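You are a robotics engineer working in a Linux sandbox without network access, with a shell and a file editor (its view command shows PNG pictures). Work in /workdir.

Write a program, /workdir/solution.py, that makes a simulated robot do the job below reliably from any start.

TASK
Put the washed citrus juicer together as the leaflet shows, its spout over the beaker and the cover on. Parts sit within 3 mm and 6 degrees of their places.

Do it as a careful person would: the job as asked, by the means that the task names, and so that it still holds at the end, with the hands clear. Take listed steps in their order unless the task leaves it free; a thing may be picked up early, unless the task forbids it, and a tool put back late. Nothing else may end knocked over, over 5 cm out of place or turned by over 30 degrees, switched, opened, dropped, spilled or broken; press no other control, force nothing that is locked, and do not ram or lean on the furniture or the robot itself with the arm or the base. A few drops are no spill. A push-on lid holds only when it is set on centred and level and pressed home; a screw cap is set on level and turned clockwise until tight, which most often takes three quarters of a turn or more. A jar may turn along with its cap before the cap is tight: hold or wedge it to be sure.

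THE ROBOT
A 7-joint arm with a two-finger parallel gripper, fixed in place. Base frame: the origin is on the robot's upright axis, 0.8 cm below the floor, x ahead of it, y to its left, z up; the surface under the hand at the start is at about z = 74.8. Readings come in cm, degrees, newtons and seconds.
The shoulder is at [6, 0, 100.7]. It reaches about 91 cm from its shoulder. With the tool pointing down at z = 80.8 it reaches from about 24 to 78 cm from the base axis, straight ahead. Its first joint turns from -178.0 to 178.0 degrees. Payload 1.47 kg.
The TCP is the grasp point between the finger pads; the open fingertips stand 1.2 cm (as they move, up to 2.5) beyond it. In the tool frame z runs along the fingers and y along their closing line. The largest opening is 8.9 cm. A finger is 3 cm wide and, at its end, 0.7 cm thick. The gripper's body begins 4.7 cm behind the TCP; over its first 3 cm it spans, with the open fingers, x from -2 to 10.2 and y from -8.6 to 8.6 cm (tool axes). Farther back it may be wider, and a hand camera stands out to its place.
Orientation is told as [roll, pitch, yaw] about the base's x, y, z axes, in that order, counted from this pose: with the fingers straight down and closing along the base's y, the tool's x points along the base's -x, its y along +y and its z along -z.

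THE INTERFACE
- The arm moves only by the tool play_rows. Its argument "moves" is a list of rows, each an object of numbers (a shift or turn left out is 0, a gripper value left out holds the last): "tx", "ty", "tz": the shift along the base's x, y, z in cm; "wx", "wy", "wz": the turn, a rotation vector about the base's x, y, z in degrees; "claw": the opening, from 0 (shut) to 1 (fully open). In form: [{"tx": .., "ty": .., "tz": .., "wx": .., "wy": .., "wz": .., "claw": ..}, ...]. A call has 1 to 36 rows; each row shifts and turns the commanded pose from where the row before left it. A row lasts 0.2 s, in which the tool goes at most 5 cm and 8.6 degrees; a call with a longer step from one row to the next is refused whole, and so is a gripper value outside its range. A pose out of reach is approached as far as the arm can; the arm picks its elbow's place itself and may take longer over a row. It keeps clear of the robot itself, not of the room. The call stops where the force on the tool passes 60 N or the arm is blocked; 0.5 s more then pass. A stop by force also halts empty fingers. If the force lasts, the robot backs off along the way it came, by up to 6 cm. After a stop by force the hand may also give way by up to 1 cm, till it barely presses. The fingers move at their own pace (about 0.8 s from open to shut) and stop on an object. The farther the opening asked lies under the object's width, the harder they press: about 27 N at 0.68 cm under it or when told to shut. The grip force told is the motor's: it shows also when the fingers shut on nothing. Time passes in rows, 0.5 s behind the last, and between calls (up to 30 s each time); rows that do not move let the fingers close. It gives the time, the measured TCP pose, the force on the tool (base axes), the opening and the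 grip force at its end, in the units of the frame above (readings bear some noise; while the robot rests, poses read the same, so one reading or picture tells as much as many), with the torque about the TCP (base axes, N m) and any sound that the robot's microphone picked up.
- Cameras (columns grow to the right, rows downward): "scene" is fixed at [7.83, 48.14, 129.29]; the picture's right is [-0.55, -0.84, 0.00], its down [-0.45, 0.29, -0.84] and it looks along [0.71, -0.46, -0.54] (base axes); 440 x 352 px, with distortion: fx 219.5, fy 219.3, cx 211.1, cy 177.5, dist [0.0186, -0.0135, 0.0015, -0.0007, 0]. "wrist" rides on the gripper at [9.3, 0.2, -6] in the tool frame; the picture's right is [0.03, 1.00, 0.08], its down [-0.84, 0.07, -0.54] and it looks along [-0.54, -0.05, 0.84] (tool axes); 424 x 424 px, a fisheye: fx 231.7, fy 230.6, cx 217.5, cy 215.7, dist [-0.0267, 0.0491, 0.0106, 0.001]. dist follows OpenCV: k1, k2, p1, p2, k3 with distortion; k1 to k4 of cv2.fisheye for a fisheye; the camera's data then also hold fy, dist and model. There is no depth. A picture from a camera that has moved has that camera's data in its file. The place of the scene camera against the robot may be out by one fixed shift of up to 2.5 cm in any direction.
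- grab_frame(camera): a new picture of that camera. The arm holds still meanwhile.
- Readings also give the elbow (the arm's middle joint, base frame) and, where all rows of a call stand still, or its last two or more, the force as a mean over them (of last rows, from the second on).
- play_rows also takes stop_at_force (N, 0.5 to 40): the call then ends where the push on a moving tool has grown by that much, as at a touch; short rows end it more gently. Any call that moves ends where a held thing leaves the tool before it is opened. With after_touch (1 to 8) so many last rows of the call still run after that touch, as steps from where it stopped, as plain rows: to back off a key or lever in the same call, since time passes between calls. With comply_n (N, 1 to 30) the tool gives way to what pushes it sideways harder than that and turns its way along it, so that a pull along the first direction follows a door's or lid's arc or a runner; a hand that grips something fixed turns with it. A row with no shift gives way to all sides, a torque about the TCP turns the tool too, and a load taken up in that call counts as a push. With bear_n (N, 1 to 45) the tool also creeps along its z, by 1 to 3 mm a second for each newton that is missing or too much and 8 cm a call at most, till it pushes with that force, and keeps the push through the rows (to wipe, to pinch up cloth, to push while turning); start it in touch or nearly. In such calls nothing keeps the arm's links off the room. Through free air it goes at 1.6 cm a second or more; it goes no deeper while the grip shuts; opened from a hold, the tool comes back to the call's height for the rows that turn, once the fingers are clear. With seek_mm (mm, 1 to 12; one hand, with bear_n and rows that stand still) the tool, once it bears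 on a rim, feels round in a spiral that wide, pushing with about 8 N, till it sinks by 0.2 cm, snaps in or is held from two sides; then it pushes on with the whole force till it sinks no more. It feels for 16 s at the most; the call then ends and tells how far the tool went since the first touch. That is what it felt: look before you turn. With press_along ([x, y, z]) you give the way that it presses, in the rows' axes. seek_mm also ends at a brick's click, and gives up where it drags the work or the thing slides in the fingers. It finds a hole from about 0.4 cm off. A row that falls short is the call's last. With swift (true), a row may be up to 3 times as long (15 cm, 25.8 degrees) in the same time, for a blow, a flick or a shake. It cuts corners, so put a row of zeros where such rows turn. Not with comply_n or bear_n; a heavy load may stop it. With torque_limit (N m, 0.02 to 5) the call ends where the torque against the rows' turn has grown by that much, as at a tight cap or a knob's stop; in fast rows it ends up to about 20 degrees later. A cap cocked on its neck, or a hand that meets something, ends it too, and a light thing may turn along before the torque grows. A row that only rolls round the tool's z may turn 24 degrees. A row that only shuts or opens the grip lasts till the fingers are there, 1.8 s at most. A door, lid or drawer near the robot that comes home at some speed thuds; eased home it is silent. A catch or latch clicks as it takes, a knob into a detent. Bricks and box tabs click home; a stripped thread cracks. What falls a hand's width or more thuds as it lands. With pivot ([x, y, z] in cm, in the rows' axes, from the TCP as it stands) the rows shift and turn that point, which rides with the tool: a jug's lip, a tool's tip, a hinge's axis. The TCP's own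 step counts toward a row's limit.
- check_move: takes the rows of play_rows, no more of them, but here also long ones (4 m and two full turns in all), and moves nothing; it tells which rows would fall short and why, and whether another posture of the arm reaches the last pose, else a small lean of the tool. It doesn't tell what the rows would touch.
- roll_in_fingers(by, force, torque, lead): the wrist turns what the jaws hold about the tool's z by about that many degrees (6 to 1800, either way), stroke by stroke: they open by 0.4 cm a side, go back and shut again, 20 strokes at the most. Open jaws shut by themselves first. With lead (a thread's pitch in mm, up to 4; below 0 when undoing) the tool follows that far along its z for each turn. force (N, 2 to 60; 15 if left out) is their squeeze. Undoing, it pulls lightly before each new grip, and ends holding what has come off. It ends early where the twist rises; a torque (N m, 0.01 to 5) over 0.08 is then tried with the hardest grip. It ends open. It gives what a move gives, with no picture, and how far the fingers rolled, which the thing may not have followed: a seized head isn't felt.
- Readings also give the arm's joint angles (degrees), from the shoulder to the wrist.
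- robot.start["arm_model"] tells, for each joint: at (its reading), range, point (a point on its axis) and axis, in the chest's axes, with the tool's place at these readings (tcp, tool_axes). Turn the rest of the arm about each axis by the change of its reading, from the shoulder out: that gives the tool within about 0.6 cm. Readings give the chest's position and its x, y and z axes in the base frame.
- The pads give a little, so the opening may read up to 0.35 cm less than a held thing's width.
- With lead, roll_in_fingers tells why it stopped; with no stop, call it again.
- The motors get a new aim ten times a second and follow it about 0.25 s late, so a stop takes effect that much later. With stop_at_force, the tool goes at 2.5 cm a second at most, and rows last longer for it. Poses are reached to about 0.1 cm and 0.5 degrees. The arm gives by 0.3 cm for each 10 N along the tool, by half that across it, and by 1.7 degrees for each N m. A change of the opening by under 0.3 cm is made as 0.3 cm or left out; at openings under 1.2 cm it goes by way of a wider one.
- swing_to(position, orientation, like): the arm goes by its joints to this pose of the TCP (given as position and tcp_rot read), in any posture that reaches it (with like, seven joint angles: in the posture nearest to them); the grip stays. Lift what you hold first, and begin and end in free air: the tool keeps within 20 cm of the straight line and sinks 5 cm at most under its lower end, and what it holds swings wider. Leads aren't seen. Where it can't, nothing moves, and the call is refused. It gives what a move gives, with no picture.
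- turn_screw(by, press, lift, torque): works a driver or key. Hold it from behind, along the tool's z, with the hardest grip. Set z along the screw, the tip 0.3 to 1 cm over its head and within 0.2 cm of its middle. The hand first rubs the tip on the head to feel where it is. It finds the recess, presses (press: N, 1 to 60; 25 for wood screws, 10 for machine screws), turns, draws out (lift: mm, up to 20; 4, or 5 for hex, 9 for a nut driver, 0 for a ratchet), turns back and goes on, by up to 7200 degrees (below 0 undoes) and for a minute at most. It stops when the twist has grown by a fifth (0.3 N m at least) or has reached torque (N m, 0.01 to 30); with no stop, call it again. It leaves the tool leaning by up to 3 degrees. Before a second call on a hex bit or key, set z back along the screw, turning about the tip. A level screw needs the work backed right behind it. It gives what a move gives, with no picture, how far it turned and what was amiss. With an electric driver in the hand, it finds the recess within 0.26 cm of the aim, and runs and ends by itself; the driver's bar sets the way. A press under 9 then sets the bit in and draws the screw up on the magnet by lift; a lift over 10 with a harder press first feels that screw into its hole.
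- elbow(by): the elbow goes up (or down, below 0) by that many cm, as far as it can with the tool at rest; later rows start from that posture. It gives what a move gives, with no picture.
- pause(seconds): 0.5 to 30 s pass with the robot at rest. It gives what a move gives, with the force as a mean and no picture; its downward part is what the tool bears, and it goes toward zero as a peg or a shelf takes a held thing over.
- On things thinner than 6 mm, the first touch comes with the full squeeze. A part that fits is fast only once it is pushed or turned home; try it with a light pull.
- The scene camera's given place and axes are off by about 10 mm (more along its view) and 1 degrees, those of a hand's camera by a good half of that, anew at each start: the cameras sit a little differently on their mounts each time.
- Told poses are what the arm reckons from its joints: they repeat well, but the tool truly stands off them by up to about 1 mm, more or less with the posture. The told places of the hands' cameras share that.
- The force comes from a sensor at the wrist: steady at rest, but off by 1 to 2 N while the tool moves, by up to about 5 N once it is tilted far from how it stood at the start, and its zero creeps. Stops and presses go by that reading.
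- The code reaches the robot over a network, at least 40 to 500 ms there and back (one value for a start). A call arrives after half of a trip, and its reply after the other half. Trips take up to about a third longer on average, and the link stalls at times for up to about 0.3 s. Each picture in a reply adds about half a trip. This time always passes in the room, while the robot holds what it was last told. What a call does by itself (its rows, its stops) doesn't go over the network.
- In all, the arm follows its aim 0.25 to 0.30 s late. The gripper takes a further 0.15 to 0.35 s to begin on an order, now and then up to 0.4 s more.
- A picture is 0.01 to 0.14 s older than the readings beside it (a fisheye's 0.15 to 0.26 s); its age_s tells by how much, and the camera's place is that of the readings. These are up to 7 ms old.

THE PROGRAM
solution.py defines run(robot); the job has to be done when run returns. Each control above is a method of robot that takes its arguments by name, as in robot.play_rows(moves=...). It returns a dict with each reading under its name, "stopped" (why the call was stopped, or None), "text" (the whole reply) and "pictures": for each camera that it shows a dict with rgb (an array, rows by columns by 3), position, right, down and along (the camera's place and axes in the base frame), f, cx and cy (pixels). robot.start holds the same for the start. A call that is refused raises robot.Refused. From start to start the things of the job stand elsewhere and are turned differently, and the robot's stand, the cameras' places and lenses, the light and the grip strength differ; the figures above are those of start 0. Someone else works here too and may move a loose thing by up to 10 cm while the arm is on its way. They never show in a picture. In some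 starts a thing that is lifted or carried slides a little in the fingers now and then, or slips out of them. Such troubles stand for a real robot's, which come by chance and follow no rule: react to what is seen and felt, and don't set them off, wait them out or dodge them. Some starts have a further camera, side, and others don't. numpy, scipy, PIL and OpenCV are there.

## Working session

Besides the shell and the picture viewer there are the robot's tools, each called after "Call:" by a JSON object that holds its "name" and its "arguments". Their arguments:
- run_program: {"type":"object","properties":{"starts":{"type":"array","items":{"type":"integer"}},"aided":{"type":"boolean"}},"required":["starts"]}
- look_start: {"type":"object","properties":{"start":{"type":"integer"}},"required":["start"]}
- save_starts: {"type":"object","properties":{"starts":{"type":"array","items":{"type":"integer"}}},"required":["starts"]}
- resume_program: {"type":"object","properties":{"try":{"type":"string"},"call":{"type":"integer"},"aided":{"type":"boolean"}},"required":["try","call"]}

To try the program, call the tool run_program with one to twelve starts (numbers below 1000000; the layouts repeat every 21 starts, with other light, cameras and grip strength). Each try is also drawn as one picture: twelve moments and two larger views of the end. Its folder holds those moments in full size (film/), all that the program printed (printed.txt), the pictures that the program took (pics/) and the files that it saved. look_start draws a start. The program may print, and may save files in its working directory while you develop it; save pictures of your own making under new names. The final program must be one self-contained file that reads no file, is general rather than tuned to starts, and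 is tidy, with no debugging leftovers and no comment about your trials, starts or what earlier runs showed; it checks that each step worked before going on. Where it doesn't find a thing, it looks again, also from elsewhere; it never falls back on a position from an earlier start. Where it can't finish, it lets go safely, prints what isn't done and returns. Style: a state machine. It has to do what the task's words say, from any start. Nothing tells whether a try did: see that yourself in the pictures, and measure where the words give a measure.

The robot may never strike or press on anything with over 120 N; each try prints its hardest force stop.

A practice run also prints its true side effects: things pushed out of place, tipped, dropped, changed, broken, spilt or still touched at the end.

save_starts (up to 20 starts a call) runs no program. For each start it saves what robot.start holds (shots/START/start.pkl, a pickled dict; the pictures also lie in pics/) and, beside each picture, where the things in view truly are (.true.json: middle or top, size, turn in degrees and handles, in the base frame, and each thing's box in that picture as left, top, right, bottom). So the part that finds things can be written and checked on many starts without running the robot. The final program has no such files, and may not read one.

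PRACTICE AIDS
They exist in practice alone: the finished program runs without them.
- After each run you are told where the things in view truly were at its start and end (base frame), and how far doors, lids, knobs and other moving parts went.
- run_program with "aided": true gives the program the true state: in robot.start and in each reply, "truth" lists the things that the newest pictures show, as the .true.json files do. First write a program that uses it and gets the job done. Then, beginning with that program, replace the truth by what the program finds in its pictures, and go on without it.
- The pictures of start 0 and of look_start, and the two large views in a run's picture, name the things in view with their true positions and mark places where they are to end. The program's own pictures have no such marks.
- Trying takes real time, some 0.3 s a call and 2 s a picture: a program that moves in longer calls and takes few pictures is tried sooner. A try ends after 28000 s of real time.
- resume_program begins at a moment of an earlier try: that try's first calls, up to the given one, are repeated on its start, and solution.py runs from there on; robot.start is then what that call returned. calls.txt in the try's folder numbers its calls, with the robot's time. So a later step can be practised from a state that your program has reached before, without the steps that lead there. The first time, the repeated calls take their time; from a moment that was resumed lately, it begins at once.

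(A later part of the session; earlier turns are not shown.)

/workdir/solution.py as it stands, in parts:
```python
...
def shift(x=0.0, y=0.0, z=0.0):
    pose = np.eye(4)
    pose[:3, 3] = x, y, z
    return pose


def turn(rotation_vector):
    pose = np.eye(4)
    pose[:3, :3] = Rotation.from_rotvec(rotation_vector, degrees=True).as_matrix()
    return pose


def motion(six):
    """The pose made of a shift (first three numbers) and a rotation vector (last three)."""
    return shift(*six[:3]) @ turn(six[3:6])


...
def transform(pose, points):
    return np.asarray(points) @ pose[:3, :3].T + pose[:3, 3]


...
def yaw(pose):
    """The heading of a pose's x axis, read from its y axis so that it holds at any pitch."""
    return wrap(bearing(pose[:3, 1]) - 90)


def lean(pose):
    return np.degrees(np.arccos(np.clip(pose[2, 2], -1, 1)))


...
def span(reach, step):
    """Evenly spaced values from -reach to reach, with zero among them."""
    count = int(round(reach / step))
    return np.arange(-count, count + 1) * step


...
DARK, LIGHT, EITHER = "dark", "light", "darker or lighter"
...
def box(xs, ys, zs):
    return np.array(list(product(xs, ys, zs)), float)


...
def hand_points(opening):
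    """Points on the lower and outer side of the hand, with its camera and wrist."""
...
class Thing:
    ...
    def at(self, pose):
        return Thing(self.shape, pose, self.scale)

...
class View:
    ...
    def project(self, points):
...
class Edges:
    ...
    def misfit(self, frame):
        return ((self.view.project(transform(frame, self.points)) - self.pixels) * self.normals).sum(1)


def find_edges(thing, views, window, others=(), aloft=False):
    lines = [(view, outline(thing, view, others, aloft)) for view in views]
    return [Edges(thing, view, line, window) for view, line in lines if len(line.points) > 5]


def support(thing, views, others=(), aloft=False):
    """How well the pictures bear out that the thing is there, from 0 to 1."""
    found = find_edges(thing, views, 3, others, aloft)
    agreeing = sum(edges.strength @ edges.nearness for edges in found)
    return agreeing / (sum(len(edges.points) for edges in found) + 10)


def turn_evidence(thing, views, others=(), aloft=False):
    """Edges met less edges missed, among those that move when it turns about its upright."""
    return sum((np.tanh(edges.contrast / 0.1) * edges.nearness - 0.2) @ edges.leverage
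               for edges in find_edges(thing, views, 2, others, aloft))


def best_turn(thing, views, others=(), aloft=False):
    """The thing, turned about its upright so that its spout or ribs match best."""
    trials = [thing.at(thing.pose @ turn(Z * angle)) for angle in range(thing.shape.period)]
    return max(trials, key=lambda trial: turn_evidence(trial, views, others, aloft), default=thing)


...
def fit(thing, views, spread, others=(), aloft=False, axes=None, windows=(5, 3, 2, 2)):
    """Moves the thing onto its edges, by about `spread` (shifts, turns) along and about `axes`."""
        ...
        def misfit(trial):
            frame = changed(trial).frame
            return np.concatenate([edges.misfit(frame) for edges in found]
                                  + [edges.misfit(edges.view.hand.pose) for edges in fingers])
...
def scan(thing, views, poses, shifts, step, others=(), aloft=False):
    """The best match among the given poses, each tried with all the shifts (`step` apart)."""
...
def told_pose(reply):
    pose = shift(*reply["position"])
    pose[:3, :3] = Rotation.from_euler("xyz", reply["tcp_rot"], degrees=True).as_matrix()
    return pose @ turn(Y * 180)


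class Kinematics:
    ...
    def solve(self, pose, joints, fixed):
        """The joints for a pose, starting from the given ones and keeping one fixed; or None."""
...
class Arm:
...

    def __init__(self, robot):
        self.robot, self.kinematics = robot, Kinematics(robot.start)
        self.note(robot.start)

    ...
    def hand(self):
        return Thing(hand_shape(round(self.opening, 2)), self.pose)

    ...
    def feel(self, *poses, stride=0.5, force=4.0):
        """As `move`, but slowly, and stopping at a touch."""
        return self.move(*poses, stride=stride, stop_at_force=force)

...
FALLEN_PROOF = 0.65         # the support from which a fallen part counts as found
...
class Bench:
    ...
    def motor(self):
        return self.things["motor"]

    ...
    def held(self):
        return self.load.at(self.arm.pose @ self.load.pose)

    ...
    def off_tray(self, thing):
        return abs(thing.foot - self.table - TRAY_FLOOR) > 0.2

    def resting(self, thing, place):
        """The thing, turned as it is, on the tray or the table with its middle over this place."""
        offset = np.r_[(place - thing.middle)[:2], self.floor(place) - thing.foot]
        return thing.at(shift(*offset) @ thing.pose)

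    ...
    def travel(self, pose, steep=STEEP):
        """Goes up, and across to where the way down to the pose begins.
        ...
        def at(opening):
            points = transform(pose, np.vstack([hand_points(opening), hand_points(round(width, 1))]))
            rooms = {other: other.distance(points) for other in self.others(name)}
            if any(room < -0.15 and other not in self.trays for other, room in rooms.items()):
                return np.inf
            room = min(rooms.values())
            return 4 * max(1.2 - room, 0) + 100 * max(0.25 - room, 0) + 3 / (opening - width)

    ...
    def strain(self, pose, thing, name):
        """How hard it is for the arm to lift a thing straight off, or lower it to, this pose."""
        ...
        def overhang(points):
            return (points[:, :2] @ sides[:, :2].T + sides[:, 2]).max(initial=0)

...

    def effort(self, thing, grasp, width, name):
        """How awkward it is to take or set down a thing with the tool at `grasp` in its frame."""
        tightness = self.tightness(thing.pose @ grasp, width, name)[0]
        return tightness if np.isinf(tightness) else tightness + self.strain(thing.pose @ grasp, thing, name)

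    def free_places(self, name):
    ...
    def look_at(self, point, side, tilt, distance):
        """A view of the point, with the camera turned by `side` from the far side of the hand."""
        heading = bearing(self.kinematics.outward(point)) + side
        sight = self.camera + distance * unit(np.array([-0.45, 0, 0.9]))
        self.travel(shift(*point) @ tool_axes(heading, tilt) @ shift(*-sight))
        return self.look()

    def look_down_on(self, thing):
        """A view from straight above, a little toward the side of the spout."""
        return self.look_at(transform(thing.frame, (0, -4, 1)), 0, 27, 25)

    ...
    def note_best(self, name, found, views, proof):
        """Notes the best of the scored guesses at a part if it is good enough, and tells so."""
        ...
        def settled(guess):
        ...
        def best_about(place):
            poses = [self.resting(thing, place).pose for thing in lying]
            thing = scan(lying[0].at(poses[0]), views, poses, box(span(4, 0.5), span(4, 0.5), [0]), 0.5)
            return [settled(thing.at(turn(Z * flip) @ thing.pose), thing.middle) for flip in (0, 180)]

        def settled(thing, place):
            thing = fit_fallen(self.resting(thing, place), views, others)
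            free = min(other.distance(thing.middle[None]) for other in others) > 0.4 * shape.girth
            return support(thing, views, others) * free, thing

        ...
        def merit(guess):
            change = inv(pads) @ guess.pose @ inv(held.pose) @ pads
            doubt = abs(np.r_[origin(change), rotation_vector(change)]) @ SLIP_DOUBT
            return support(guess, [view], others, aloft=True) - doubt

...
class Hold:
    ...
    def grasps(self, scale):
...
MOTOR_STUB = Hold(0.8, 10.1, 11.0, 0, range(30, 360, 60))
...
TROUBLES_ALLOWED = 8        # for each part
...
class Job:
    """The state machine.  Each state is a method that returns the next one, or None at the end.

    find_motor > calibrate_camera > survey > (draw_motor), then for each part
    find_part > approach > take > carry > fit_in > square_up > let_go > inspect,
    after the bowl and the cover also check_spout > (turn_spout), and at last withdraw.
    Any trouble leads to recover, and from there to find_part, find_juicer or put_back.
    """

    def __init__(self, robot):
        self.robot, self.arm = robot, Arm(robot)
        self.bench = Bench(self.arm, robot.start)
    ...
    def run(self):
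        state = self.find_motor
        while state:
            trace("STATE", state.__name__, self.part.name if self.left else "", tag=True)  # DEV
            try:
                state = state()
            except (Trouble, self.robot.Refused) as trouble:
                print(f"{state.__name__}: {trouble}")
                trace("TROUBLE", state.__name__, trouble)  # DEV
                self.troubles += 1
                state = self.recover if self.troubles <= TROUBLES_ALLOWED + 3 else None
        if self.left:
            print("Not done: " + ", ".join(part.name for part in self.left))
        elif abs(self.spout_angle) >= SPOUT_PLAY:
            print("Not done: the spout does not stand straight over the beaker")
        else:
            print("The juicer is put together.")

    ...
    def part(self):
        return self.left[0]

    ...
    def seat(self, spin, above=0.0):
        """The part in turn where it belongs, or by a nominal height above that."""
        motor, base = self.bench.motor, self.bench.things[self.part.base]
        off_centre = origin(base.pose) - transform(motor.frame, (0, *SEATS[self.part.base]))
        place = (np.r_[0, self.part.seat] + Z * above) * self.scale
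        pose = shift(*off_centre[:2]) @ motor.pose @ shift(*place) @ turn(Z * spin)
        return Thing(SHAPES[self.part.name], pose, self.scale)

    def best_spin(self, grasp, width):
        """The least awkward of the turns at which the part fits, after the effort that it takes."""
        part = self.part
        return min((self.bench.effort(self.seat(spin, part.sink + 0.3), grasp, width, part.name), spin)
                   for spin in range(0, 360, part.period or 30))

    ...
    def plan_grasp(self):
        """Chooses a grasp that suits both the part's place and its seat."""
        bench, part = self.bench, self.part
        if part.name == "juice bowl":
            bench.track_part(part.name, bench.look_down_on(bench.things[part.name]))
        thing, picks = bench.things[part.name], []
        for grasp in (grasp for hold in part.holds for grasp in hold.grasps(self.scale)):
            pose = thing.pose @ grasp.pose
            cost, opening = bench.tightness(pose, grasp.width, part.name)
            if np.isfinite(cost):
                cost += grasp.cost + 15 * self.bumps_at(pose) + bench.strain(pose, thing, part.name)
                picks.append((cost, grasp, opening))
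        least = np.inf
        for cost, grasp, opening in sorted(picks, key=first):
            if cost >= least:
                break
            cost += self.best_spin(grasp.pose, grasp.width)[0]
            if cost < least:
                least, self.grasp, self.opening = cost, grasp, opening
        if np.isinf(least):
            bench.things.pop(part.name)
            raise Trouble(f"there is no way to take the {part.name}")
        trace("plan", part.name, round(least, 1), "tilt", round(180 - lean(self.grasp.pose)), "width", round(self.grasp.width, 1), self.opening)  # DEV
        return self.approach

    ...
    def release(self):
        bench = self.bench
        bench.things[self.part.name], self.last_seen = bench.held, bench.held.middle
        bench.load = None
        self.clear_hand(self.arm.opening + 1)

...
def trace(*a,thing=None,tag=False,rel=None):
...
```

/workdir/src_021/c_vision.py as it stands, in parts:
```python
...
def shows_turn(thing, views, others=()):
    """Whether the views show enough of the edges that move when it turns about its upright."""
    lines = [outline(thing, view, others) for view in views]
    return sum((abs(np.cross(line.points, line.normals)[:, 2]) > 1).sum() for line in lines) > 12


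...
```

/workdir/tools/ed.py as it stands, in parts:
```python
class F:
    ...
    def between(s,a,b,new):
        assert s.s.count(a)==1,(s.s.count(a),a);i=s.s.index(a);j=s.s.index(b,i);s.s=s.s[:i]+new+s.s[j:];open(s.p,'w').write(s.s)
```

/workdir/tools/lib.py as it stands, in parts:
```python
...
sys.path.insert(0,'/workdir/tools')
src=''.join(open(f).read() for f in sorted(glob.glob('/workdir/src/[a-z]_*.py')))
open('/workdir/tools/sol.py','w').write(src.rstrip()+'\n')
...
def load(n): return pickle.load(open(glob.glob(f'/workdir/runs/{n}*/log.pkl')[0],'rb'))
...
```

```bash
cd /workdir && sed -n 341,670p src/f_job.py; cat tools/dev.py
```

```text
            cost, opening = bench.tightness(pose, grasp.width, part.name)
            if np.isfinite(cost):
                cost += grasp.cost + 15 * self.bumps_at(pose) + bench.strain(pose, thing, part.name)
                picks.append((cost, grasp, opening))
        least = np.inf
        for cost, grasp, opening in sorted(picks, key=first):
            if cost >= least:
                break
            cost += self.best_spin(grasp.pose, grasp.width)[0]
            if cost < least:
                least, self.grasp, self.opening = cost, grasp, opening
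        if np.isinf(least):
            bench.things.pop(part.name)
            raise Trouble(f"there is no way to take the {part.name}")
        trace("plan", part.name, round(least, 1), "tilt", round(180 - lean(self.grasp.pose)), "width", round(self.grasp.width, 1), self.opening)  # DEV
        return self.approach

    def plan_stand_up(self):
        """Chooses how to take a fallen part, and where to set it upright.

        If there is no room for the slanting grasp that this needs, it is first laid elsewhere.
        """
        bench, name = self.bench, self.part.name
        thing = bench.things[name]

        def easiest(choices):
            return min(((grasp.cost + bench.effort(posed, grasp.pose, grasp.width, name)
                         + 15 * self.bumps_at(posed.pose @ grasp.pose), posed, grasp)
                        for posed, grasp in choices), key=first, default=(np.inf, None, None))

        def set_down(angle):
            return [bench.resting(thing.at(turn(Z * heading) @ turn(Y * angle)), place)
                    for place in bench.free_places(name) for heading in range(0, 360, 30)]

        self.troubles += 1
        tilt = np.clip(lean(thing.pose) - self.part.steady - BACKWARD_TILT, 25, 60)
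        slanting = list(slanting_grasps(thing, self.part.waist, tilt))
        effort, _, self.grasp = easiest(product([thing], slanting))
        goals = set_down(self.part.steady)
        if effort > FAIR_EFFORT:
            effort, _, self.grasp = easiest(product([thing], steep_grasps(thing, self.part.waist)))
            goals = [goal for goal in set_down(lean(thing.pose))
                     if easiest([(goal, slanting[0])])[0] < 0.6 * FAIR_EFFORT]
        further, goal, _ = easiest(product(goals, [self.grasp]))
        if np.isinf(effort + further):
            raise Trouble(f"there is no way to stand the {name} up")
        self.resting_place = goal.pose
        self.opening = bench.tightness(thing.pose @ self.grasp.pose, self.grasp.width, name)[1]
        trace("stand", name, round(effort, 1), round(further, 1), "tilt", round(180 - lean(thing.pose @ self.grasp.pose)), "width", round(self.grasp.width, 1), self.opening, goal.middle, len(goals))  # DEV
        return self.approach

    def bumps_at(self, pose):
        """How often taking the part has failed with the tool near this pose."""
        return sum(norm(origin(pose) - origin(bump)) < 2 and abs(pose[:, 1] @ bump[:, 1]) > 0.9
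                   for bump in self.bumps)

    def approach(self):
        bench = self.bench
        bench.travel(bench.things[self.part.name].pose @ self.grasp.pose)
        view = bench.look()
        if not self.aim_at_part(view) or bench.forget_moved([view]):
            raise Trouble("things are not as they seemed")
        self.arm.open_to(self.opening)
        return self.take

    def aim_at_part(self, view):
        """Follows the part with the chosen grasp; tells whether that still holds."""
        bench, name = self.bench, self.part.name
        before = bench.things[name].pose
        bench.track_part(name, view)
        turned = yaw(inv(before) @ bench.things[name].pose)
        if name not in SQUARE:
            self.grasp = replace(self.grasp, pose=turn(Z * -turned) @ self.grasp.pose)
        return self.part.period < 360 or abs(turned) < 8

    def lower_to_part(self, height):
        """Goes down to that height above the grasp; gives the part as it is seen from there."""
        bench, name = self.bench, self.part.name
        pose = bench.things[name].pose @ self.grasp.pose
        if not bench.descend(shift(z=height) @ pose):
            self.bumps.append(pose)
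            raise Trouble(f"the hand met something at the {name}")
        if not self.aim_at_part(bench.look()):
            raise Trouble(f"the {name} is not turned as it seemed")
        return bench.things[name]

    def take(self):
        arm, bench, name = self.arm, self.bench, self.part.name
        thing = bench.things[name]
        thing = self.lower_to_part(thing.top + 1 - bench.underside(thing.pose @ self.grasp.pose))
        if norm(self.lower_to_part(0).middle - thing.middle) > 0.45:
            raise Trouble(f"the {name} has moved")
        if name == "drive shaft" and not thing.fallen:
            thing = self.square_to_flats(thing)
        arm.open_to(self.grasp.width - 0.7)
        if not arm.squeezing or abs(arm.opening - self.grasp.width) > 0.35:
            self.bumps.append(arm.pose)
            raise Trouble(f"the fingers did not close on the {name}")
        hold = inv(arm.pose) @ thing.pose
        hold[1, 3] = inv(self.grasp.pose)[1, 3]
        bench.load = bench.things.pop(name).at(hold)
        trace("width", name, round(arm.opening - self.grasp.width, 2))  # DEV
        if thing.fallen:
            return self.put_back
        if self.resting_place is None or lean(thing.pose) < 0.1 and thing.foot < bench.table + 0.5:
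            self.resting_place = thing.pose
        return self.carry

    def square_to_flats(self, shaft):
        """Gauges the shaft's hexagon from three sides, and turns the fingers onto two flats."""
        arm, start, widths = self.arm, self.arm.aim, []

        def turn_fingers(angle):
            if not arm.feel(shaft.pose @ turn(Z * angle) @ inv(shaft.pose) @ start):
                raise Trouble("the hand met something at the drive shaft")

        probes, flats = np.array([0, 20, -20]), span(30, 0.5)
        for angle in probes:
            turn_fingers(angle)
            arm.open_to(0.3)
            widths.append(arm.opening)
            arm.open_to(2.5)
        expected = (SHAFT_FLATS * self.scale / np.cos(np.pi / 6)
                    * np.cos(np.radians(30 - abs(wrap(probes - flats[:, None], 60)))))
        turn_fingers(flats[(expected - widths).std(axis=1).argmin()])
        return shaft.at(shaft.pose @ turn(Z * bearing((inv(shaft.pose) @ arm.pose)[:3, 1])))

    def carry(self):
        bench, part = self.bench, self.part
        bench.rise()
        self.watch_load()
        if (bench.load.pose @ self.grasp.pose)[2, 3] > LONGEST_SLIDE:
            self.troubles += 1
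            return self.put_back
        awkwardness, self.spin = self.best_spin(inv(bench.load.pose), self.grasp.width)
        if np.isinf(awkwardness):
            raise Trouble(f"the {part.name} cannot be set down as it is held")
        bench.travel(self.seat(self.spin).pose @ inv(bench.load.pose))
        if not self.watch_juicer(self.watch_load(), bench.held):
            raise Trouble("the juicer is not where it was")
        if not bench.descend(self.seat(self.spin, part.entry + 1).pose @ inv(bench.load.pose)):
            raise Trouble(f"the {part.name} met something on its way down")
        return self.fit_in

    def fit_in(self):
        """Lowers the part until it bears; if that is too early, feels round for its seat.

        Feeling round would turn the bowl, so what goes onto that is first tried without.
        """
        arm, bench, part = self.arm, self.bench, self.part
        self.watch_juicer(self.watch_load(), bench.held)
        home, gaps = self.seat(self.spin, part.sink).foot, []

        def gap():
            held = bench.held
            return held.pose[2, 3] + held.shape.girth * np.sin(np.radians(lean(held.pose))) / 2 - home

        for offset in [np.zeros(3)] + [0.25 * direction(angle) for angle in (90, 210, 330)]:
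            clear = self.seat(self.spin, part.entry + 0.35).pose @ shift(*offset) @ inv(bench.load.pose)
            arm.move(shift(z=max(clear[2, 3] - arm.aim[2, 3], 0)) @ arm.aim, clear, stride=0.5)
            for seeking in (False, True)[:1 if part.base == "juice bowl" and self.troubles < 2 else 2]:
                if seeking:
                    arm.seek()
                depth = max(bench.held.pose[2, 3] - home, 0) + (0 if part.sink else 0.8)
                bears = not arm.feel(shift(z=-depth) @ arm.aim, stride=0.15, force=3)
                if part.name != "drip pan":         # this low, it cannot be told from its seat
                    self.watch_load()
                trace("gap", part.name, round(gap(), 2), offset, seeking, thing=(part.name, bench.held), rel=part)  # DEV
                gaps.append(gap())
                has_sunk = max(gaps) - gaps[-1] > part.entry - 0.25
                if gaps[-1] < part.gap + 0.3 * has_sunk and (bears or part.sink):
                    return self.square_up
        bench.rise()
        raise Trouble(f"the {part.name} does not go home")

    def square_up(self):
        """Takes out the twist that a part may have got in the fingers.

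        That of the shaft cannot be seen, so it is set midway between its stops on the stub.
        """
        arm, bench = self.arm, self.bench
        seat, axis = self.seat(self.spin).pose, origin(bench.held.pose)
        stops = []
        for way in (1, -1, 1, -1) if self.part.name == "drive shaft" else ():
            arm.turn_to_stop(axis, way)
            stops.append(yaw(inv(seat) @ bench.held.pose))
            if np.ptp(stops) > 0.8 * SHAFT_PLAY:
                break
        twist = (min(stops, default=0) + max(stops, default=0)) / 2 - yaw(inv(seat) @ bench.held.pose)
        if self.part.period and abs(twist) > 1.8:
            trace("twist", round(twist, 1), np.round(stops, 1))  # DEV
            lift, goal = shift(z=0.25), about(axis, turn(Z * twist)) @ arm.aim
            if not arm.feel(lift @ arm.aim, lift @ goal, force=8):
                raise Trouble(f"the {self.part.name} does not turn into line")
            arm.feel(goal, stride=0.15, force=3)
        return self.let_go

    def let_go(self):
        self.release()
        return self.inspect

    def release(self):
        bench = self.bench
        bench.things[self.part.name], self.last_seen = bench.held, bench.held.middle
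        bench.load = None
        self.clear_hand(self.arm.opening + 1)

    def clear_hand(self, opening):
        """Opens the fingers that far, goes up, and opens them fully."""
        self.arm.open_to(opening)
        self.bench.rise()
        self.arm.open_to(FULL_OPENING)

    def inspect(self):
        """Checks that the part sits in its place, from more sides if one view leaves a doubt."""
        bench, part = self.bench, self.part
        bench.things.pop(part.name)
        views = [bench.look()]
        self.watch_juicer(views[0], self.seat(self.spin))
        seat, others = self.seat(self.spin), bench.others()
        bench.things[part.name] = seat
        if part.name in ("juice bowl", "dust cover"):
            views.append(bench.look_down_on(seat))
        play = np.multiply(part.play, 1 + 0.07 * min(self.troubles, 4))
        for side in (70, -70, None):
            seen, leaning = (fit(seat, views, spread, others, aloft=True, windows=(3, 2, 2, 2))
                             for spread in ([0.3, 0.3, 0, 0, 0, 3], [0.3, 0.3, 0, 3, 3, 0]))
            off = inv(seat.pose) @ seen.pose
            there = support(seen, views, others, aloft=True) > seen.shape.check
            trace("placed", part.name, len(views), round(support(seen, views, others, True), 2), origin(off)[:2], round(yaw(off), 1), round(lean(leaning.pose), 1), thing=(part.name, seen), rel=part)  # DEV
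            if there and np.all([norm(origin(off)), abs(yaw(off)), lean(leaning.pose)] < play):
                bench.things[part.name] = seat.at(halfway(seat.pose, seen.pose))
                bench.seated.append(part.name)
                self.troubles, self.bumps, self.spout_angle = 0, [], np.inf
                self.last_seen = self.resting_place = None
                return self.check_spout if part.name in ("juice bowl", "dust cover") else self.find_part
            if side:
                views.append(bench.look_at(seat.middle, side, 15, 21))
        bench.things[part.name], bench.sightings[part.name] = seen, views
        if not there:
            bench.things.pop(part.name)
        raise Trouble(f"the {part.name} does not sit in its place")

    # States: the spout, and the end

    def straddling(self, angle=0.0):
        """The tool's pose with the fingers about the spout, if that is turned by this angle."""
        return (self.bench.motor.pose @ turn(Z * angle) @ shift(*np.multiply(SPOUT, self.scale))
                @ tool_axes(-90) @ shift(z=-fingertip(SPOUT_WIDTH)))

    def check_spout(self):
        """Looks at the spout from the front; the bowl turns easily, so this is repeated at the end."""
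        bench = self.bench
        bench.travel(self.straddling())
        views, others = [bench.look()], bench.others("juice bowl")
        if not bench.track_juicer(views[0]):
            raise Trouble("the juicer is not where it was")
        bowl = best_turn(bench.things["juice bowl"], views, others, aloft=True)
        bowl = fit(bowl, views, [0, 0, 0, 0, 0, 3], others, aloft=True, windows=(3, 2, 2))
        bench.things["juice bowl"] = bowl
        self.spout_angle = yaw(inv(bench.motor.pose) @ bowl.pose)
        trace("spout", round(self.spout_angle, 1), round(turn_evidence(bowl, views, others, True)), thing=("juice bowl", bowl), rel=PARTS[4])  # DEV
        if abs(self.spout_angle) >= SPOUT_PLAY and self.troubles < 4:
            return self.turn_spout
        self.troubles = 0
        return self.find_part if self.left else self.withdraw

    def turn_spout(self):
        """Shuts the fingers lightly on the spout and takes it round to its place."""
        arm, bench = self.arm, self.bench
        self.troubles += 1
        width = SPOUT_WIDTH * self.scale
        self.opening = width + 2
        bench.travel(self.straddling(self.spout_angle))
        if not bench.descend(self.straddling(self.spout_angle)):
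            raise Trouble("the hand met something at the spout")
        arm.open_to(width - 0.3, rows=15)
        if not arm.squeezing or abs(arm.opening - width) > 0.3:
            raise Trouble("the fingers did not close on the spout")
        if not arm.feel(*map(self.straddling, np.linspace(self.spout_angle, 0, 8)), force=6):
            raise Trouble("the spout does not turn into line")
        self.clear_hand(self.opening)
        return self.check_spout

    def withdraw(self):
        self.bench.look()  # DEV
        self.bench.rise(headroom=10)

    # States: after a trouble

    def recover(self):
        arm, bench = self.arm, self.bench
        giving_up = self.troubles > TROUBLES_ALLOWED
        if not self.places:
            return None if giving_up else self.find_motor
        if bench.load:
            seen = bench.track_load(bench.look())
            if arm.squeezing and seen and self.troubles % 3 and not (giving_up or self.standing_up):
                return self.find_juicer
            if arm.squeezing and (seen or arm.opening > 0.1):
                return self.put_back
            self.last_seen, bench.load = bench.held.middle, None
        self.clear_hand(max(arm.opening, self.opening))
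        if giving_up:
            return self.withdraw
        if not self.left:
            return self.find_juicer
        bench.forget_moved([bench.look()])
        return self.find_part

    def put_back(self):
        """Sets the part down on its tray, to look at it and grasp it anew."""
        bench = self.bench
        pose = self.resting_place @ inv(bench.load.pose)
        bench.travel(pose)
        if bench.descend(shift(z=1) @ pose):
            self.arm.feel(shift(z=-0.5) @ pose, stride=0.15, force=3)
        self.release()
        bench.things.pop(self.part.name)
        self.bumps.append(pose)
        return self.withdraw if self.troubles > TROUBLES_ALLOWED else self.find_part


def run(robot):
    Job(robot).run()


# ---- development only ----
import pickle, time, traceback
np.set_printoptions(suppress=True,precision=2,linewidth=200,legacy='1.25')
OUT=open('trace.txt','w');TAG=[''];LAST=[None]
def true_pose(n):
    T=SPY.truth;t=T.get('juicer motor' if n=='motor' else n)
    if not t or 'juicer motor' not in T:return None,None
    s=T['juicer motor']['size'][1]/22.2
    return shift(t['centre'][0],t['centre'][1],t['foot_top_z'][0])@turn(Z*t['yaw'])@shift(0,s*{'motor':4.3,'juice bowl':1.92}.get(n,0)),t
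def trace(*a,thing=None,tag=False,rel=None):
    if tag:TAG[0]=' '.join(a[1:])
    if thing and thing[1]:
        n,th=thing;n=n or JOB.part.name;P,t=true_pose(n)
        if SPY.log:SPY.log[-1].setdefault('est',[]).append((a[0],n,th.pose))
        if P is not None:
            per={'drive shaft':60,'small reamer':60}.get(n,th.shape.period)
            d=origin(th.pose)-origin(P)
            a+=('| err',d,'tool',(d@JOB.arm.pose[:3,:3])[:2],'yaw %.1f'%(wrap(yaw(th.pose)-yaw(P),per) if per else 0),'tilt %.0f/%s'%(lean(th.pose),t['tilt']))
        else:a+=('| at',origin(th.pose),'yaw %.1f lean %.1f'%(yaw(th.pose),lean(th.pose)))
    if rel and true_pose(rel.name)[0] is not None:
        M,t=true_pose('motor');P=inv(M)@true_pose(rel.name)[0];sc=t['size'][1]/22.2
        a+=('| TRUE rel',origin(P)/sc,'yaw %.1f'%wrap(yaw(P),rel.period or 360))
    print(*a,file=OUT,flush=True)
class Spy:
    def __init__(s,r):
        s._r=r;s.start=r.start;s.Refused=r.Refused;s.log=[];s.truth={};s.n=0;s._u(r.start)
    def _u(s,r):
        if 'position' in r:s.last=r
        for x in r.get('truth') or []: s.truth[x['name']]=x
        for c,p in (r.get('pictures') or {}).items():
            e=dict(tag='%d %s'%(s.n,TAG[0]),cam=c,pic=p,pos=s.last['position'],rot=s.last['tcp_rot'],grip=s.last['grip_width'],truth=dict(s.truth))
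            if s.n:
                b=JOB.bench;e.update(mount=b.mount,things={n:(t.pose,t.scale) for n,t in b.things.items()},seated=list(b.seated),trays=[(t.pose,t.shape.corners.max(0)[:2]) for t in b.trays],load=b.load.pose if b.load else None)
            s.log.append(e)
        return r
    def __getattr__(s,k):
        def f(**kw):
            s.n+=1;r=s._u(getattr(s._r,k)(**kw))
            if k=='grab_frame':trace('      #%d pic %d'%(s.n,len(s.log)-1))
            elif k!='check_move':
                x={a:b for a,b in r.items() if a not in s.start and 'joints allow' not in a and 'stop' not in a and 'mean' not in a}
                if k!='pause' or x:trace('      #%d %s t%.0f'%(s.n,k[:5],r['time']),r['position'],r['tcp_rot'],'F',r['contact_force'],'T',r['torque'],'w',r['grip_width'],r['gripper_force'],'q',[round(x) for x in r['joint angles']],(r['stopped'] or '').replace('the force on the tool changed by as much as was asked','TOUCH')[:60],x or '')
            return r
        return f
def run(robot):
    global SPY,JOB
    SPY=Spy(robot)
    try:JOB=Job(SPY);JOB.run()
    finally:
        pickle.dump(SPY.log,open('log.pkl','wb'));trace('calls',SPY.n,'pics',len(SPY.log),'cpu',time.process_time())
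```

```bash
cd /workdir && grep -n '' src/*.py | grep -v '# DEV$' | awk -F: '{l=$0; sub(/^[^:]*:[^:]*:/,"",l); if (length(l)>100) print length(l)": "$0}'; python3 -m pyflakes --version; python3 -m flake8 --version; cat tools/ed.py
```

```text
101: src/b_shapes.py:177:                            box((0.58 * s, 0.88 * s), (-10.0,), (0.92,))]), LIGHT) for s in (-1, 1)],
101: src/c_vision.py:124:    for other in in_line + ([view.hand] if view.hand and thing.shape is not view.hand.shape else []):
103: src/c_vision.py:168:        return ((self.view.project(transform(frame, self.points)) - self.pixels) * self.normals).sum(1)
104: src/c_vision.py:207:        slopes = np.array([misfit(values + 1e-3 * np.eye(len(values))[i]) - error for i in free]) / 1e-3
101: src/c_vision.py:217:    if spread[5] and sum(edges.leverage.sum() for edges in find_edges(thing, views, 2, others)) < 12:
108: src/c_vision.py:234:    return fit(thing, views, [0.2 * (len(views) > 1), 1, 1, 10, 3 * (len(views) > 1), 0], others, axes=axes)
102: src/c_vision.py:357:    pose, half = shift(*middle) @ turn(Z * angle) @ shift(*(ahead - behind) / 2), (ahead + behind) / 2
101: src/c_vision.py:366:            frame = pose @ motion(trial) @ np.diag([*(half + trial[6:]) / (half + values[6:]), 1, 1])
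109: src/d_arm.py:23:        self.rest, self.limits, self.tool = np.array(model["at"]), np.array(model["range"]), told_pose(start)
105: src/d_arm.py:68:        asides = [self.solve(pose, joints + [-swivel, 0, swivel, 0, 0, 0, 0], 6) for swivel in (60, -60)]
101: src/e_bench.py:141:            points = transform(pose, np.vstack([hand_points(opening), hand_points(round(width, 1))]))
105: src/e_bench.py:165:        low_wrist, forearm = (transform(end, Z * np.arange(-35, 0, 5)[:, None]) for end in (pose, above))
102: src/e_bench.py:167:        to_camera = min((norm(forearm - eye, axis=1).min() for eye in self.fixed_cameras), default=99)
108: src/e_bench.py:168:        return np.maximum([0.3 * overhang(transform(pose, hand_points(5.0))), 5 * (overhang(low_wrist) - 8),
109: src/e_bench.py:176:        return tightness if np.isinf(tightness) else tightness + self.strain(thing.pose @ grasp, thing, name)
101: src/e_bench.py:207:        return [self.look_at(np.r_[point[:2], self.table + 2], side * (angle - variation), tilt, far)
102: src/e_bench.py:219:        return max(((support(thing, [view]), thing) for thing in found), key=first, default=(0, None))
103: src/e_bench.py:228:                           > other.shape.girth + shape.girth - 1 for other in self.things.values()], 0)
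101: src/e_bench.py:260:        """As `search`, for a part that has landed on the bare table, on an edge or over its seat."""
105: src/e_bench.py:272:            level = fit(self.resting(guess, guess.middle), views, [1, 1, 0, 0, 0, 0], others, aloft=True)
104: src/e_bench.py:287:            thing = scan(lying[0].at(poses[0]), views, poses, box(span(4, 0.5), span(4, 0.5), [0]), 0.5)
102: src/e_bench.py:288:            return [settled(thing.at(turn(Z * flip) @ thing.pose), thing.middle) for flip in (0, 180)]
101: src/e_bench.py:295:        found = sum((best_about(place) for place in middle + box(span(16, 8), span(16, 8), [0])), [])
102: src/e_bench.py:299:        """Forgets the loose parts that these views should show and do not; tells if there are any."""
102: src/e_bench.py:306:            if clear and support(seen, clear, others, self.off_tray(thing)) < 0.6 * thing.shape.check:
103: src/e_bench.py:320:            seen = fit(best_turn(seen, views, others, aloft), views, [0, 0, 0, 0, 0, 3], others, aloft,
101: src/e_bench.py:345:        """Follows the load as it slides, twists or tips in the fingers; False if it is not there."""
102: src/e_bench.py:365:        score, seen = max(((merit(guess) - 0.03 * rank, guess) for rank, guess in enumerate(guesses)),
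103: src/f_job.py:184:        return min((self.bench.effort(self.seat(spin, part.sink + 0.3), grasp, width, part.name), spin)
104: src/f_job.py:311:                    key=lambda grasp: bench.strain(bench.motor.pose @ grasp.pose, bench.motor, "motor"))
102: src/f_job.py:496:            return held.pose[2, 3] + held.shape.girth * np.sin(np.radians(lean(held.pose))) / 2 - home
104: src/f_job.py:499:            clear = self.seat(self.spin, part.entry + 0.35).pose @ shift(*offset) @ inv(bench.load.pose)
103: src/f_job.py:501:            for seeking in (False, True)[:1 if part.base == "juice bowl" and self.troubles < 2 else 2]:
102: src/f_job.py:529:        twist = (min(stops, default=0) + max(stops, default=0)) / 2 - yaw(inv(seat) @ bench.held.pose)
104: src/f_job.py:576:                return self.check_spout if part.name in ("juice bowl", "dust cover") else self.find_part
103: src/f_job.py:592:        """Looks at the spout from the front; the bowl turns easily, so this is repeated at the end."""
class F:
    def __init__(s,n):
        import glob;s.p=glob.glob(f'/workdir/src/{n}_*.py')[0];s.s=open(s.p).read()
    def __call__(s,a,b):
        assert s.s.count(a)==1,(s.s.count(a),a);s.s=s.s.replace(a,b);open(s.p,'w').write(s.s)
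    def between(s,a,b,new):
        assert s.s.count(a)==1,(s.s.count(a),a);i=s.s.index(a);j=s.s.index(b,i);s.s=s.s[:i]+new+s.s[j:];open(s.p,'w').write(s.s)
python3.13: No module named pyflakes
python3.13: No module named flake8
```

```bash
cd /workdir/tools && cat > /tmp/e43.py <<'EOF'
from ed import F
f=F('b')
f('''                            box((0.58 * s, 0.88 * s), (-10.0,), (0.92,))]), LIGHT) for s in (-1, 1)],
''','''                            box((0.58 * s, 0.88 * s), (-10.0,), (0.92,))]), LIGHT)
           for s in (-1, 1)],
''')
f=F('c')
f('''    for other in in_line + ([view.hand] if view.hand and thing.shape is not view.hand.shape else []):
''','''    if view.hand and thing.shape is not view.hand.shape:
        in_line.append(view.hand)
    for other in in_line:
''')
f('''        return ((self.view.project(transform(frame, self.points)) - self.pixels) * self.normals).sum(1)
''','''        pixels = self.view.project(transform(frame, self.points))
        return ((pixels - self.pixels) * self.normals).sum(axis=1)
''')
f('''        slopes = np.array([misfit(values + 1e-3 * np.eye(len(values))[i]) - error for i in free]) / 1e-3
''','''        nudges = 1e-3 * np.eye(len(values))[free]
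        slopes = np.array([misfit(values + nudge) - error for nudge in nudges]) / 1e-3
''')
f('''    if spread[5] and sum(edges.leverage.sum() for edges in find_edges(thing, views, 2, others)) < 12:
        spread = [*spread[:5], 0]
''','''    if spread[5] and not shows_turn(thing, views, others):
        spread = [*spread[:5], 0]
''')
f('''def turn_evidence(''','''def shows_turn(thing, views, others):
    """Whether enough of the visible edges move when the thing turns about its upright."""
    return sum(edges.leverage.sum() for edges in find_edges(thing, views, 2, others)) >= 12


def turn_evidence(''')
f('''    return fit(thing, views, [0.2 * (len(views) > 1), 1, 1, 10, 3 * (len(views) > 1), 0], others, axes=axes)
''','''    spread = [0.2, 1, 1, 10, 3, 0] if len(views) > 1 else [0, 1, 1, 10, 0, 0]
    return fit(thing, views, spread, others, axes=axes)
''')
f('''    pose, half = shift(*middle) @ turn(Z * angle) @ shift(*(ahead - behind) / 2), (ahead + behind) / 2
''','''    pose = shift(*middle) @ turn(Z * angle) @ shift(*(ahead - behind) / 2)
    half = (ahead + behind) / 2
''')
f('''            frame = pose @ motion(trial) @ np.diag([*(half + trial[6:]) / (half + values[6:]), 1, 1])
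''','''            stretch = (half + trial[6:]) / (half + values[6:])
            frame = pose @ motion(trial) @ np.diag([*stretch, 1, 1])
''')
f=F('d')
f('''        self.rest, self.limits, self.tool = np.array(model["at"]), np.array(model["range"]), told_pose(start)
''','''        self.rest, self.limits = np.array(model["at"]), np.array(model["range"])
        self.tool = told_pose(start)
''')
f('''        asides = [self.solve(pose, joints + [-swivel, 0, swivel, 0, 0, 0, 0], 6) for swivel in (60, -60)]
''','''        asides = [self.solve(pose, joints + [-swivel, 0, swivel, 0, 0, 0, 0], 6)
                  for swivel in (60, -60)]
''')
f=F('e')
f('''            points = transform(pose, np.vstack([hand_points(opening), hand_points(round(width, 1))]))
''','''            open_and_shut = np.vstack([hand_points(opening), hand_points(round(width, 1))])
            points = transform(pose, open_and_shut)
''')
f.between('''        low_wrist, forearm = (''','''    def effort(''','''        behind = Z * np.arange(-35, 0, 5)[:, None]
        low_wrist, forearm = transform(pose, behind), transform(above, behind)
        low_wrist = low_wrist[low_wrist[:, 2] < self.table + 28]
        to_camera = min([99] + [norm(forearm - eye, axis=1).min() for eye in self.fixed_cameras])
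        return np.maximum([0.3 * overhang(transform(pose, hand_points(5.0))),
                           5 * (overhang(low_wrist) - 8),
                           0.5 * (16 - to_camera),
                           0.2 * (25 - wrist.min()),
                           0.05 * (55 - elbow.min()), 3 * (44 - elbow.min()),
                           0.002 * roll.max(), 0.06 * (roll.max() - 135)], 0).sum()

''')
f('''        tightness = self.tightness(thing.pose @ grasp, width, name)[0]
        return tightness if np.isinf(tightness) else tightness + self.strain(thing.pose @ grasp, thing, name)
''','''        pose = thing.pose @ grasp
        tightness = self.tightness(pose, width, name)[0]
        return tightness if np.isinf(tightness) else tightness + self.strain(pose, thing, name)
''')
f('''        return [self.look_at(np.r_[point[:2], self.table + 2], side * (angle - variation), tilt, far)
                for angle, tilt, far in (''','''        target = np.r_[point[:2], self.table + 2]
        return [self.look_at(target, side * (angle - variation), tilt, distance)
                for angle, tilt, distance in (''')
f('''        return max(((support(thing, [view]), thing) for thing in found), key=first, default=(0, None))
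''','''        scored = [(support(thing, [view]), thing) for thing in found]
        return max(scored, key=first, default=(0, None))
''')
f('''                           > other.shape.girth + shape.girth - 1 for other in self.things.values()], 0)
''','''                           > other.shape.girth + shape.girth - 1
                           for other in self.things.values()], axis=0)
''')
f('''As `search`, for a part that has landed on the bare table, on an edge or over its seat.''','''As `search`, for a part that fell on the bare table, on an edge or over its seat.''')
f('''            level = fit(self.resting(guess, guess.middle), views, [1, 1, 0, 0, 0, 0], others, aloft=True)
''','''            level = self.resting(guess, guess.middle)
            level = fit(level, views, [1, 1, 0, 0, 0, 0], others, aloft=True)
''')
f('''            thing = scan(lying[0].at(poses[0]), views, poses, box(span(4, 0.5), span(4, 0.5), [0]), 0.5)
            return [settled(thing.at(turn(Z * flip) @ thing.pose), thing.middle) for flip in (0, 180)]
''','''            shifts = box(span(4, 0.5), span(4, 0.5), [0])
            thing = scan(lying[0].at(poses[0]), views, poses, shifts, 0.5)
            return [settled(thing.at(turn(Z * flip) @ thing.pose), thing.middle)
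                    for flip in (0, 180)]
''')
f('''        found = sum((best_about(place) for place in middle + box(span(16, 8), span(16, 8), [0])), [])
        return self.note_best(name, found, views, FALLEN_PROOF)
''','''        places = middle + box(span(16, 8), span(16, 8), [0])
        return self.note_best(name, sum(map(best_about, places), []), views, FALLEN_PROOF)
''')
f('''Forgets the loose parts that these views should show and do not; tells if there are any.''','''Forgets the loose parts that the views should show and do not; tells if there are any.''')
f('''            if clear and support(seen, clear, others, self.off_tray(thing)) < 0.6 * thing.shape.check:
''','''            score = support(seen, clear, others, self.off_tray(thing))
            if clear and score < 0.6 * thing.shape.check:
''')
f('''            seen = fit(best_turn(seen, views, others, aloft), views, [0, 0, 0, 0, 0, 3], others, aloft,
                       axes=seen.pose)
''','''            turned = best_turn(seen, views, others, aloft)
            seen = fit(turned, views, [0, 0, 0, 0, 0, 3], others, aloft, axes=seen.pose)
''')
f('''Follows the load as it slides, twists or tips in the fingers; False if it is not there.''','''Follows the load as it slides, twists or tips in the fingers; False if it is gone.''')
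f('''        score, seen = max(((merit(guess) - 0.03 * rank, guess) for rank, guess in enumerate(guesses)),
                          key=first)
''','''        scored = [(merit(guess) - 0.03 * rank, guess) for rank, guess in enumerate(guesses)]
        score, seen = max(scored, key=first)
''')
f=F('f')
f('''        part = self.part
        return min((self.bench.effort(self.seat(spin, part.sink + 0.3), grasp, width, part.name), spin)
''','''        bench, part = self.bench, self.part
        return min((bench.effort(self.seat(spin, part.sink + 0.3), grasp, width, part.name), spin)
''')
f('''        arm, bench = self.arm, self.bench
        grasp = min(MOTOR_STUB.grasps(self.scale),
                    key=lambda grasp: bench.strain(bench.motor.pose @ grasp.pose, bench.motor, "motor"))
        bench.travel(bench.motor.pose @ grasp.pose)
''','''        arm, bench, motor = self.arm, self.bench, self.bench.motor
        grasp = min(MOTOR_STUB.grasps(self.scale),
                    key=lambda grasp: bench.strain(motor.pose @ grasp.pose, motor, "motor"))
        bench.travel(motor.pose @ grasp.pose)
''')
f('''            return held.pose[2, 3] + held.shape.girth * np.sin(np.radians(lean(held.pose))) / 2 - home
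''','''            cocked = held.shape.girth * np.sin(np.radians(lean(held.pose))) / 2
            return held.pose[2, 3] + cocked - home
''')
f('''        home, gaps = self.seat(self.spin, part.sink).foot, []
''','''        home, gaps = self.seat(self.spin, part.sink).foot, []
        may_seek = part.base != "juice bowl" or self.troubles >= 2
''')
f('''            clear = self.seat(self.spin, part.entry + 0.35).pose @ shift(*offset) @ inv(bench.load.pose)
''','''            poised = self.seat(self.spin, part.entry + 0.35).pose @ shift(*offset)
            clear = poised @ inv(bench.load.pose)
''')
f('''            for seeking in (False, True)[:1 if part.base == "juice bowl" and self.troubles < 2 else 2]:
''','''            for seeking in (False, True) if may_seek else (False,):
''')
f('''        twist = (min(stops, default=0) + max(stops, default=0)) / 2 - yaw(inv(seat) @ bench.held.pose)
''','''        midway = (min(stops, default=0) + max(stops, default=0)) / 2
        twist = midway - yaw(inv(seat) @ bench.held.pose)
''')
f('''        if part.name in ("juice bowl", "dust cover"):
            views.append(bench.look_down_on(seat))
''','''        is_wide = part.name in ("juice bowl", "dust cover")
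        if is_wide:
            views.append(bench.look_down_on(seat))
''')
f('''                return self.check_spout if part.name in ("juice bowl", "dust cover") else self.find_part
''','''                return self.check_spout if is_wide else self.find_part
''')
f('''Looks at the spout from the front; the bowl turns easily, so this is repeated at the end.''','''Looks at the spout from the front; as the bowl turns easily, again at the end.''')
f('''        self.troubles = 0
        return self.find_part if self.left else self.withdraw
''','''        if not self.left:
            return self.withdraw
        self.troubles = 0
        return self.find_part
''')
f.between('''    find_motor > calibrate_camera''','''    """

    def __init__(self, robot):''','''    To begin:       find_motor > calibrate_camera > survey > (draw_motor)
    For each part:  find_part > plan_grasp > approach > take > carry > fit_in > square_up
                    > let_go > inspect
    A fallen part:  find_part > plan_stand_up > approach > take > put_back > find_part
    Bowl and cover: inspect > check_spout > (turn_spout)
    To end:         withdraw
    Any trouble:    recover > find_part, find_juicer or put_back; abandon if even that fails
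''')
f.between('''        while state:
''','''        if self.left:
            print("Not done: "''','''        while state:
            trace("STATE", state.__name__, self.part.name if self.left else "", tag=True)  # DEV
            try:
                state = state()
            except (Trouble, self.robot.Refused) as trouble:
                print(f"{state.__name__}: {trouble}")
                trace("TROUBLE", state.__name__, trouble)  # DEV
                if state == self.abandon:
                    break
                self.troubles += 1
                state = self.recover if self.troubles <= TROUBLES_ALLOWED + 3 else self.abandon
        self.report()

    def report(self):
''')
f('''

def run(robot):''','''
    def abandon(self):
        """The last resort: lowers the load until it bears on something, and lets go there."""
        arm, bench = self.arm, self.bench
        if bench.load:
            arm.feel(shift(z=bench.table - bench.held.foot) @ arm.aim, stride=0.3, force=3)
            self.release()


def run(robot):''')
EOF
PYTHONPATH=. python3 /tmp/e43.py && cat > /workdir/tools/final.sh <<'EOF'
cd /workdir; cat src/[a-z]_*.py | grep -v '# DEV$' | cat -s > /tmp/final_raw.py
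python3 - <<'PY'
import re
s=''.join(open(f).read() for f in sorted(__import__('glob').glob('/workdir/src/[a-z]_*.py')))
s=''.join(l for l in s.splitlines(True) if not l.rstrip().endswith('# DEV'))
s=re.sub(r'\n{4,}','\n\n\n',s).rstrip()+'\n'
open('/workdir/solution.py','w').write(s)
PY
python3 -m py_compile solution.py
EOF
sh /workdir/tools/final.sh; cd /workdir; wc solution.py; awk 'length>100{print FILENAME":"FNR": "length}' solution.py; grep -n 'trace\|DEV\|truth\|open(\|pickle' solution.py
python3 - <<'EOF'
import ast,collections,re,builtins
s=open('/workdir/solution.py').read();t=ast.parse(s)
words=collections.Counter(re.findall(r'[A-Za-z_][A-Za-z_0-9]*',re.sub(r'""".*?"""|#.*','',s,flags=re.S) if 0 else s))
loads=collections.Counter()
for n in ast.walk(t):
    if isinstance(n,ast.Name) and isinstance(n.ctx,ast.Load):loads[n.id]+=1
    if isinstance(n,ast.Attribute) and isinstance(n.ctx,ast.Load):loads[n.attr]+=1
for n in ast.walk(t):
    if isinstance(n,(ast.FunctionDef,ast.ClassDef)) and not loads[n.name] and not n.name.startswith('__'):print('unused def',n.name)
    if isinstance(n,ast.Attribute) and isinstance(n.ctx,ast.Store) and not loads[n.attr]:print('unused attr',n.attr)
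    if isinstance(n,(ast.Import,ast.ImportFrom)):
        for a in n.names:
            if not loads[a.asname or a.name]:print('unused import',a.name)
for n in t.body:
    if isinstance(n,ast.Assign):
        for m in ast.walk(n):
            if isinstance(m,ast.Name) and isinstance(m.ctx,ast.Store) and not loads[m.id]:print('unused global',m.id)
import symtable
glob={x.get_name() for x in symtable.symtable(s,'x','exec').get_symbols() if x.is_assigned() or x.is_imported()}|set(dir(builtins))
def walk(tb):
    for x in tb.get_symbols():
        if x.is_global() and x.is_referenced() and x.get_name() not in glob:print('undefined',x.get_name(),tb.get_name())
    for c in tb.get_children():walk(c)
walk(symtable.symtable(s,'x','exec'))
for fn in ast.walk(t):
    if isinstance(fn,ast.FunctionDef):
        L={m.id for m in ast.walk(fn) if isinstance(m,ast.Name) and isinstance(m.ctx,ast.Load)}
        S={m.id for m in ast.walk(fn) if isinstance(m,ast.Name) and isinstance(m.ctx,ast.Store)}|{a.arg for a in fn.args.args}
        if S-L-{'_','self'}:print(fn.name,'unused',S-L-{'_','self'})
EOF
grep -n -B3 -A1 '^# ----' solution.py | head -120
```

```text
 2000 10813 95276 solution.py
undefined self top
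chain unused {'ahead'}
chain unused {'ahead'}
18-from scipy.spatial import ConvexHull
19-from scipy.spatial.transform import Rotation
20-
21:# ---------------------------------------------------------------------------------------------
22-# Geometry
23:# ---------------------------------------------------------------------------------------------
24-
--
101-    return np.arange(-count, count + 1) * step
102-
103-
104:# ---------------------------------------------------------------------------------------------
105-# Shapes, at nominal size: origin in the middle of the foot, z up, tongue and spout toward -y
106:# ---------------------------------------------------------------------------------------------
107-
--
407-        return min(solid.distance(near).min(initial=3.0) for solid in self.shape.solids)
408-
409-
410:# ---------------------------------------------------------------------------------------------
411-# Vision
412:# ---------------------------------------------------------------------------------------------
413-
--
802-    return np.r_[np.median(found, axis=0), 0, 0, 0]
803-
804-
805:# ---------------------------------------------------------------------------------------------
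806-# The arm
807:# ---------------------------------------------------------------------------------------------
808-
--
949-        return self.robot.grab_frame(camera="wrist")["pictures"]["wrist"]
950-
951-
952:# ---------------------------------------------------------------------------------------------
953-# The bench: what stands where, and how the hand gets about over it
954:# ---------------------------------------------------------------------------------------------
955-
--
1326-        self.load = seen.at(inv(self.arm.pose) @ seen.pose)
1327-        return True
1328-
1329:# ---------------------------------------------------------------------------------------------
1330-# The parts, in the leaflet's order; measures at nominal size
1331:# ---------------------------------------------------------------------------------------------
1332-
--
1431-SPOUT_PLAY = 3.2            # by how many degrees it may seem off its place
1432-
1433-
1434:# ---------------------------------------------------------------------------------------------
1435-# The job
1436:# ---------------------------------------------------------------------------------------------
1437-
```

```bash
cd /workdir && printf '\n' >> src/e_bench.py && sh tools/final.sh && sed -n 1324,1333p solution.py && cp -r src src_043 && md5sum solution.py && ls; ls tries 2>/dev/null | tail -3
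```

```text
        if score < 0.7 * held.shape.check:
            return False
        self.load = seen.at(inv(self.arm.pose) @ seen.pose)
        return True


# ---------------------------------------------------------------------------------------------
# The parts, in the leaflet's order; measures at nominal size
# ---------------------------------------------------------------------------------------------

9d629a74aa43372d494b5dc281e74363  solution.py
__pycache__
pics
runs
shots
solution.py
src
src_021
src_028
src_035
src_039
src_042
src_043
start0
tools
v
```

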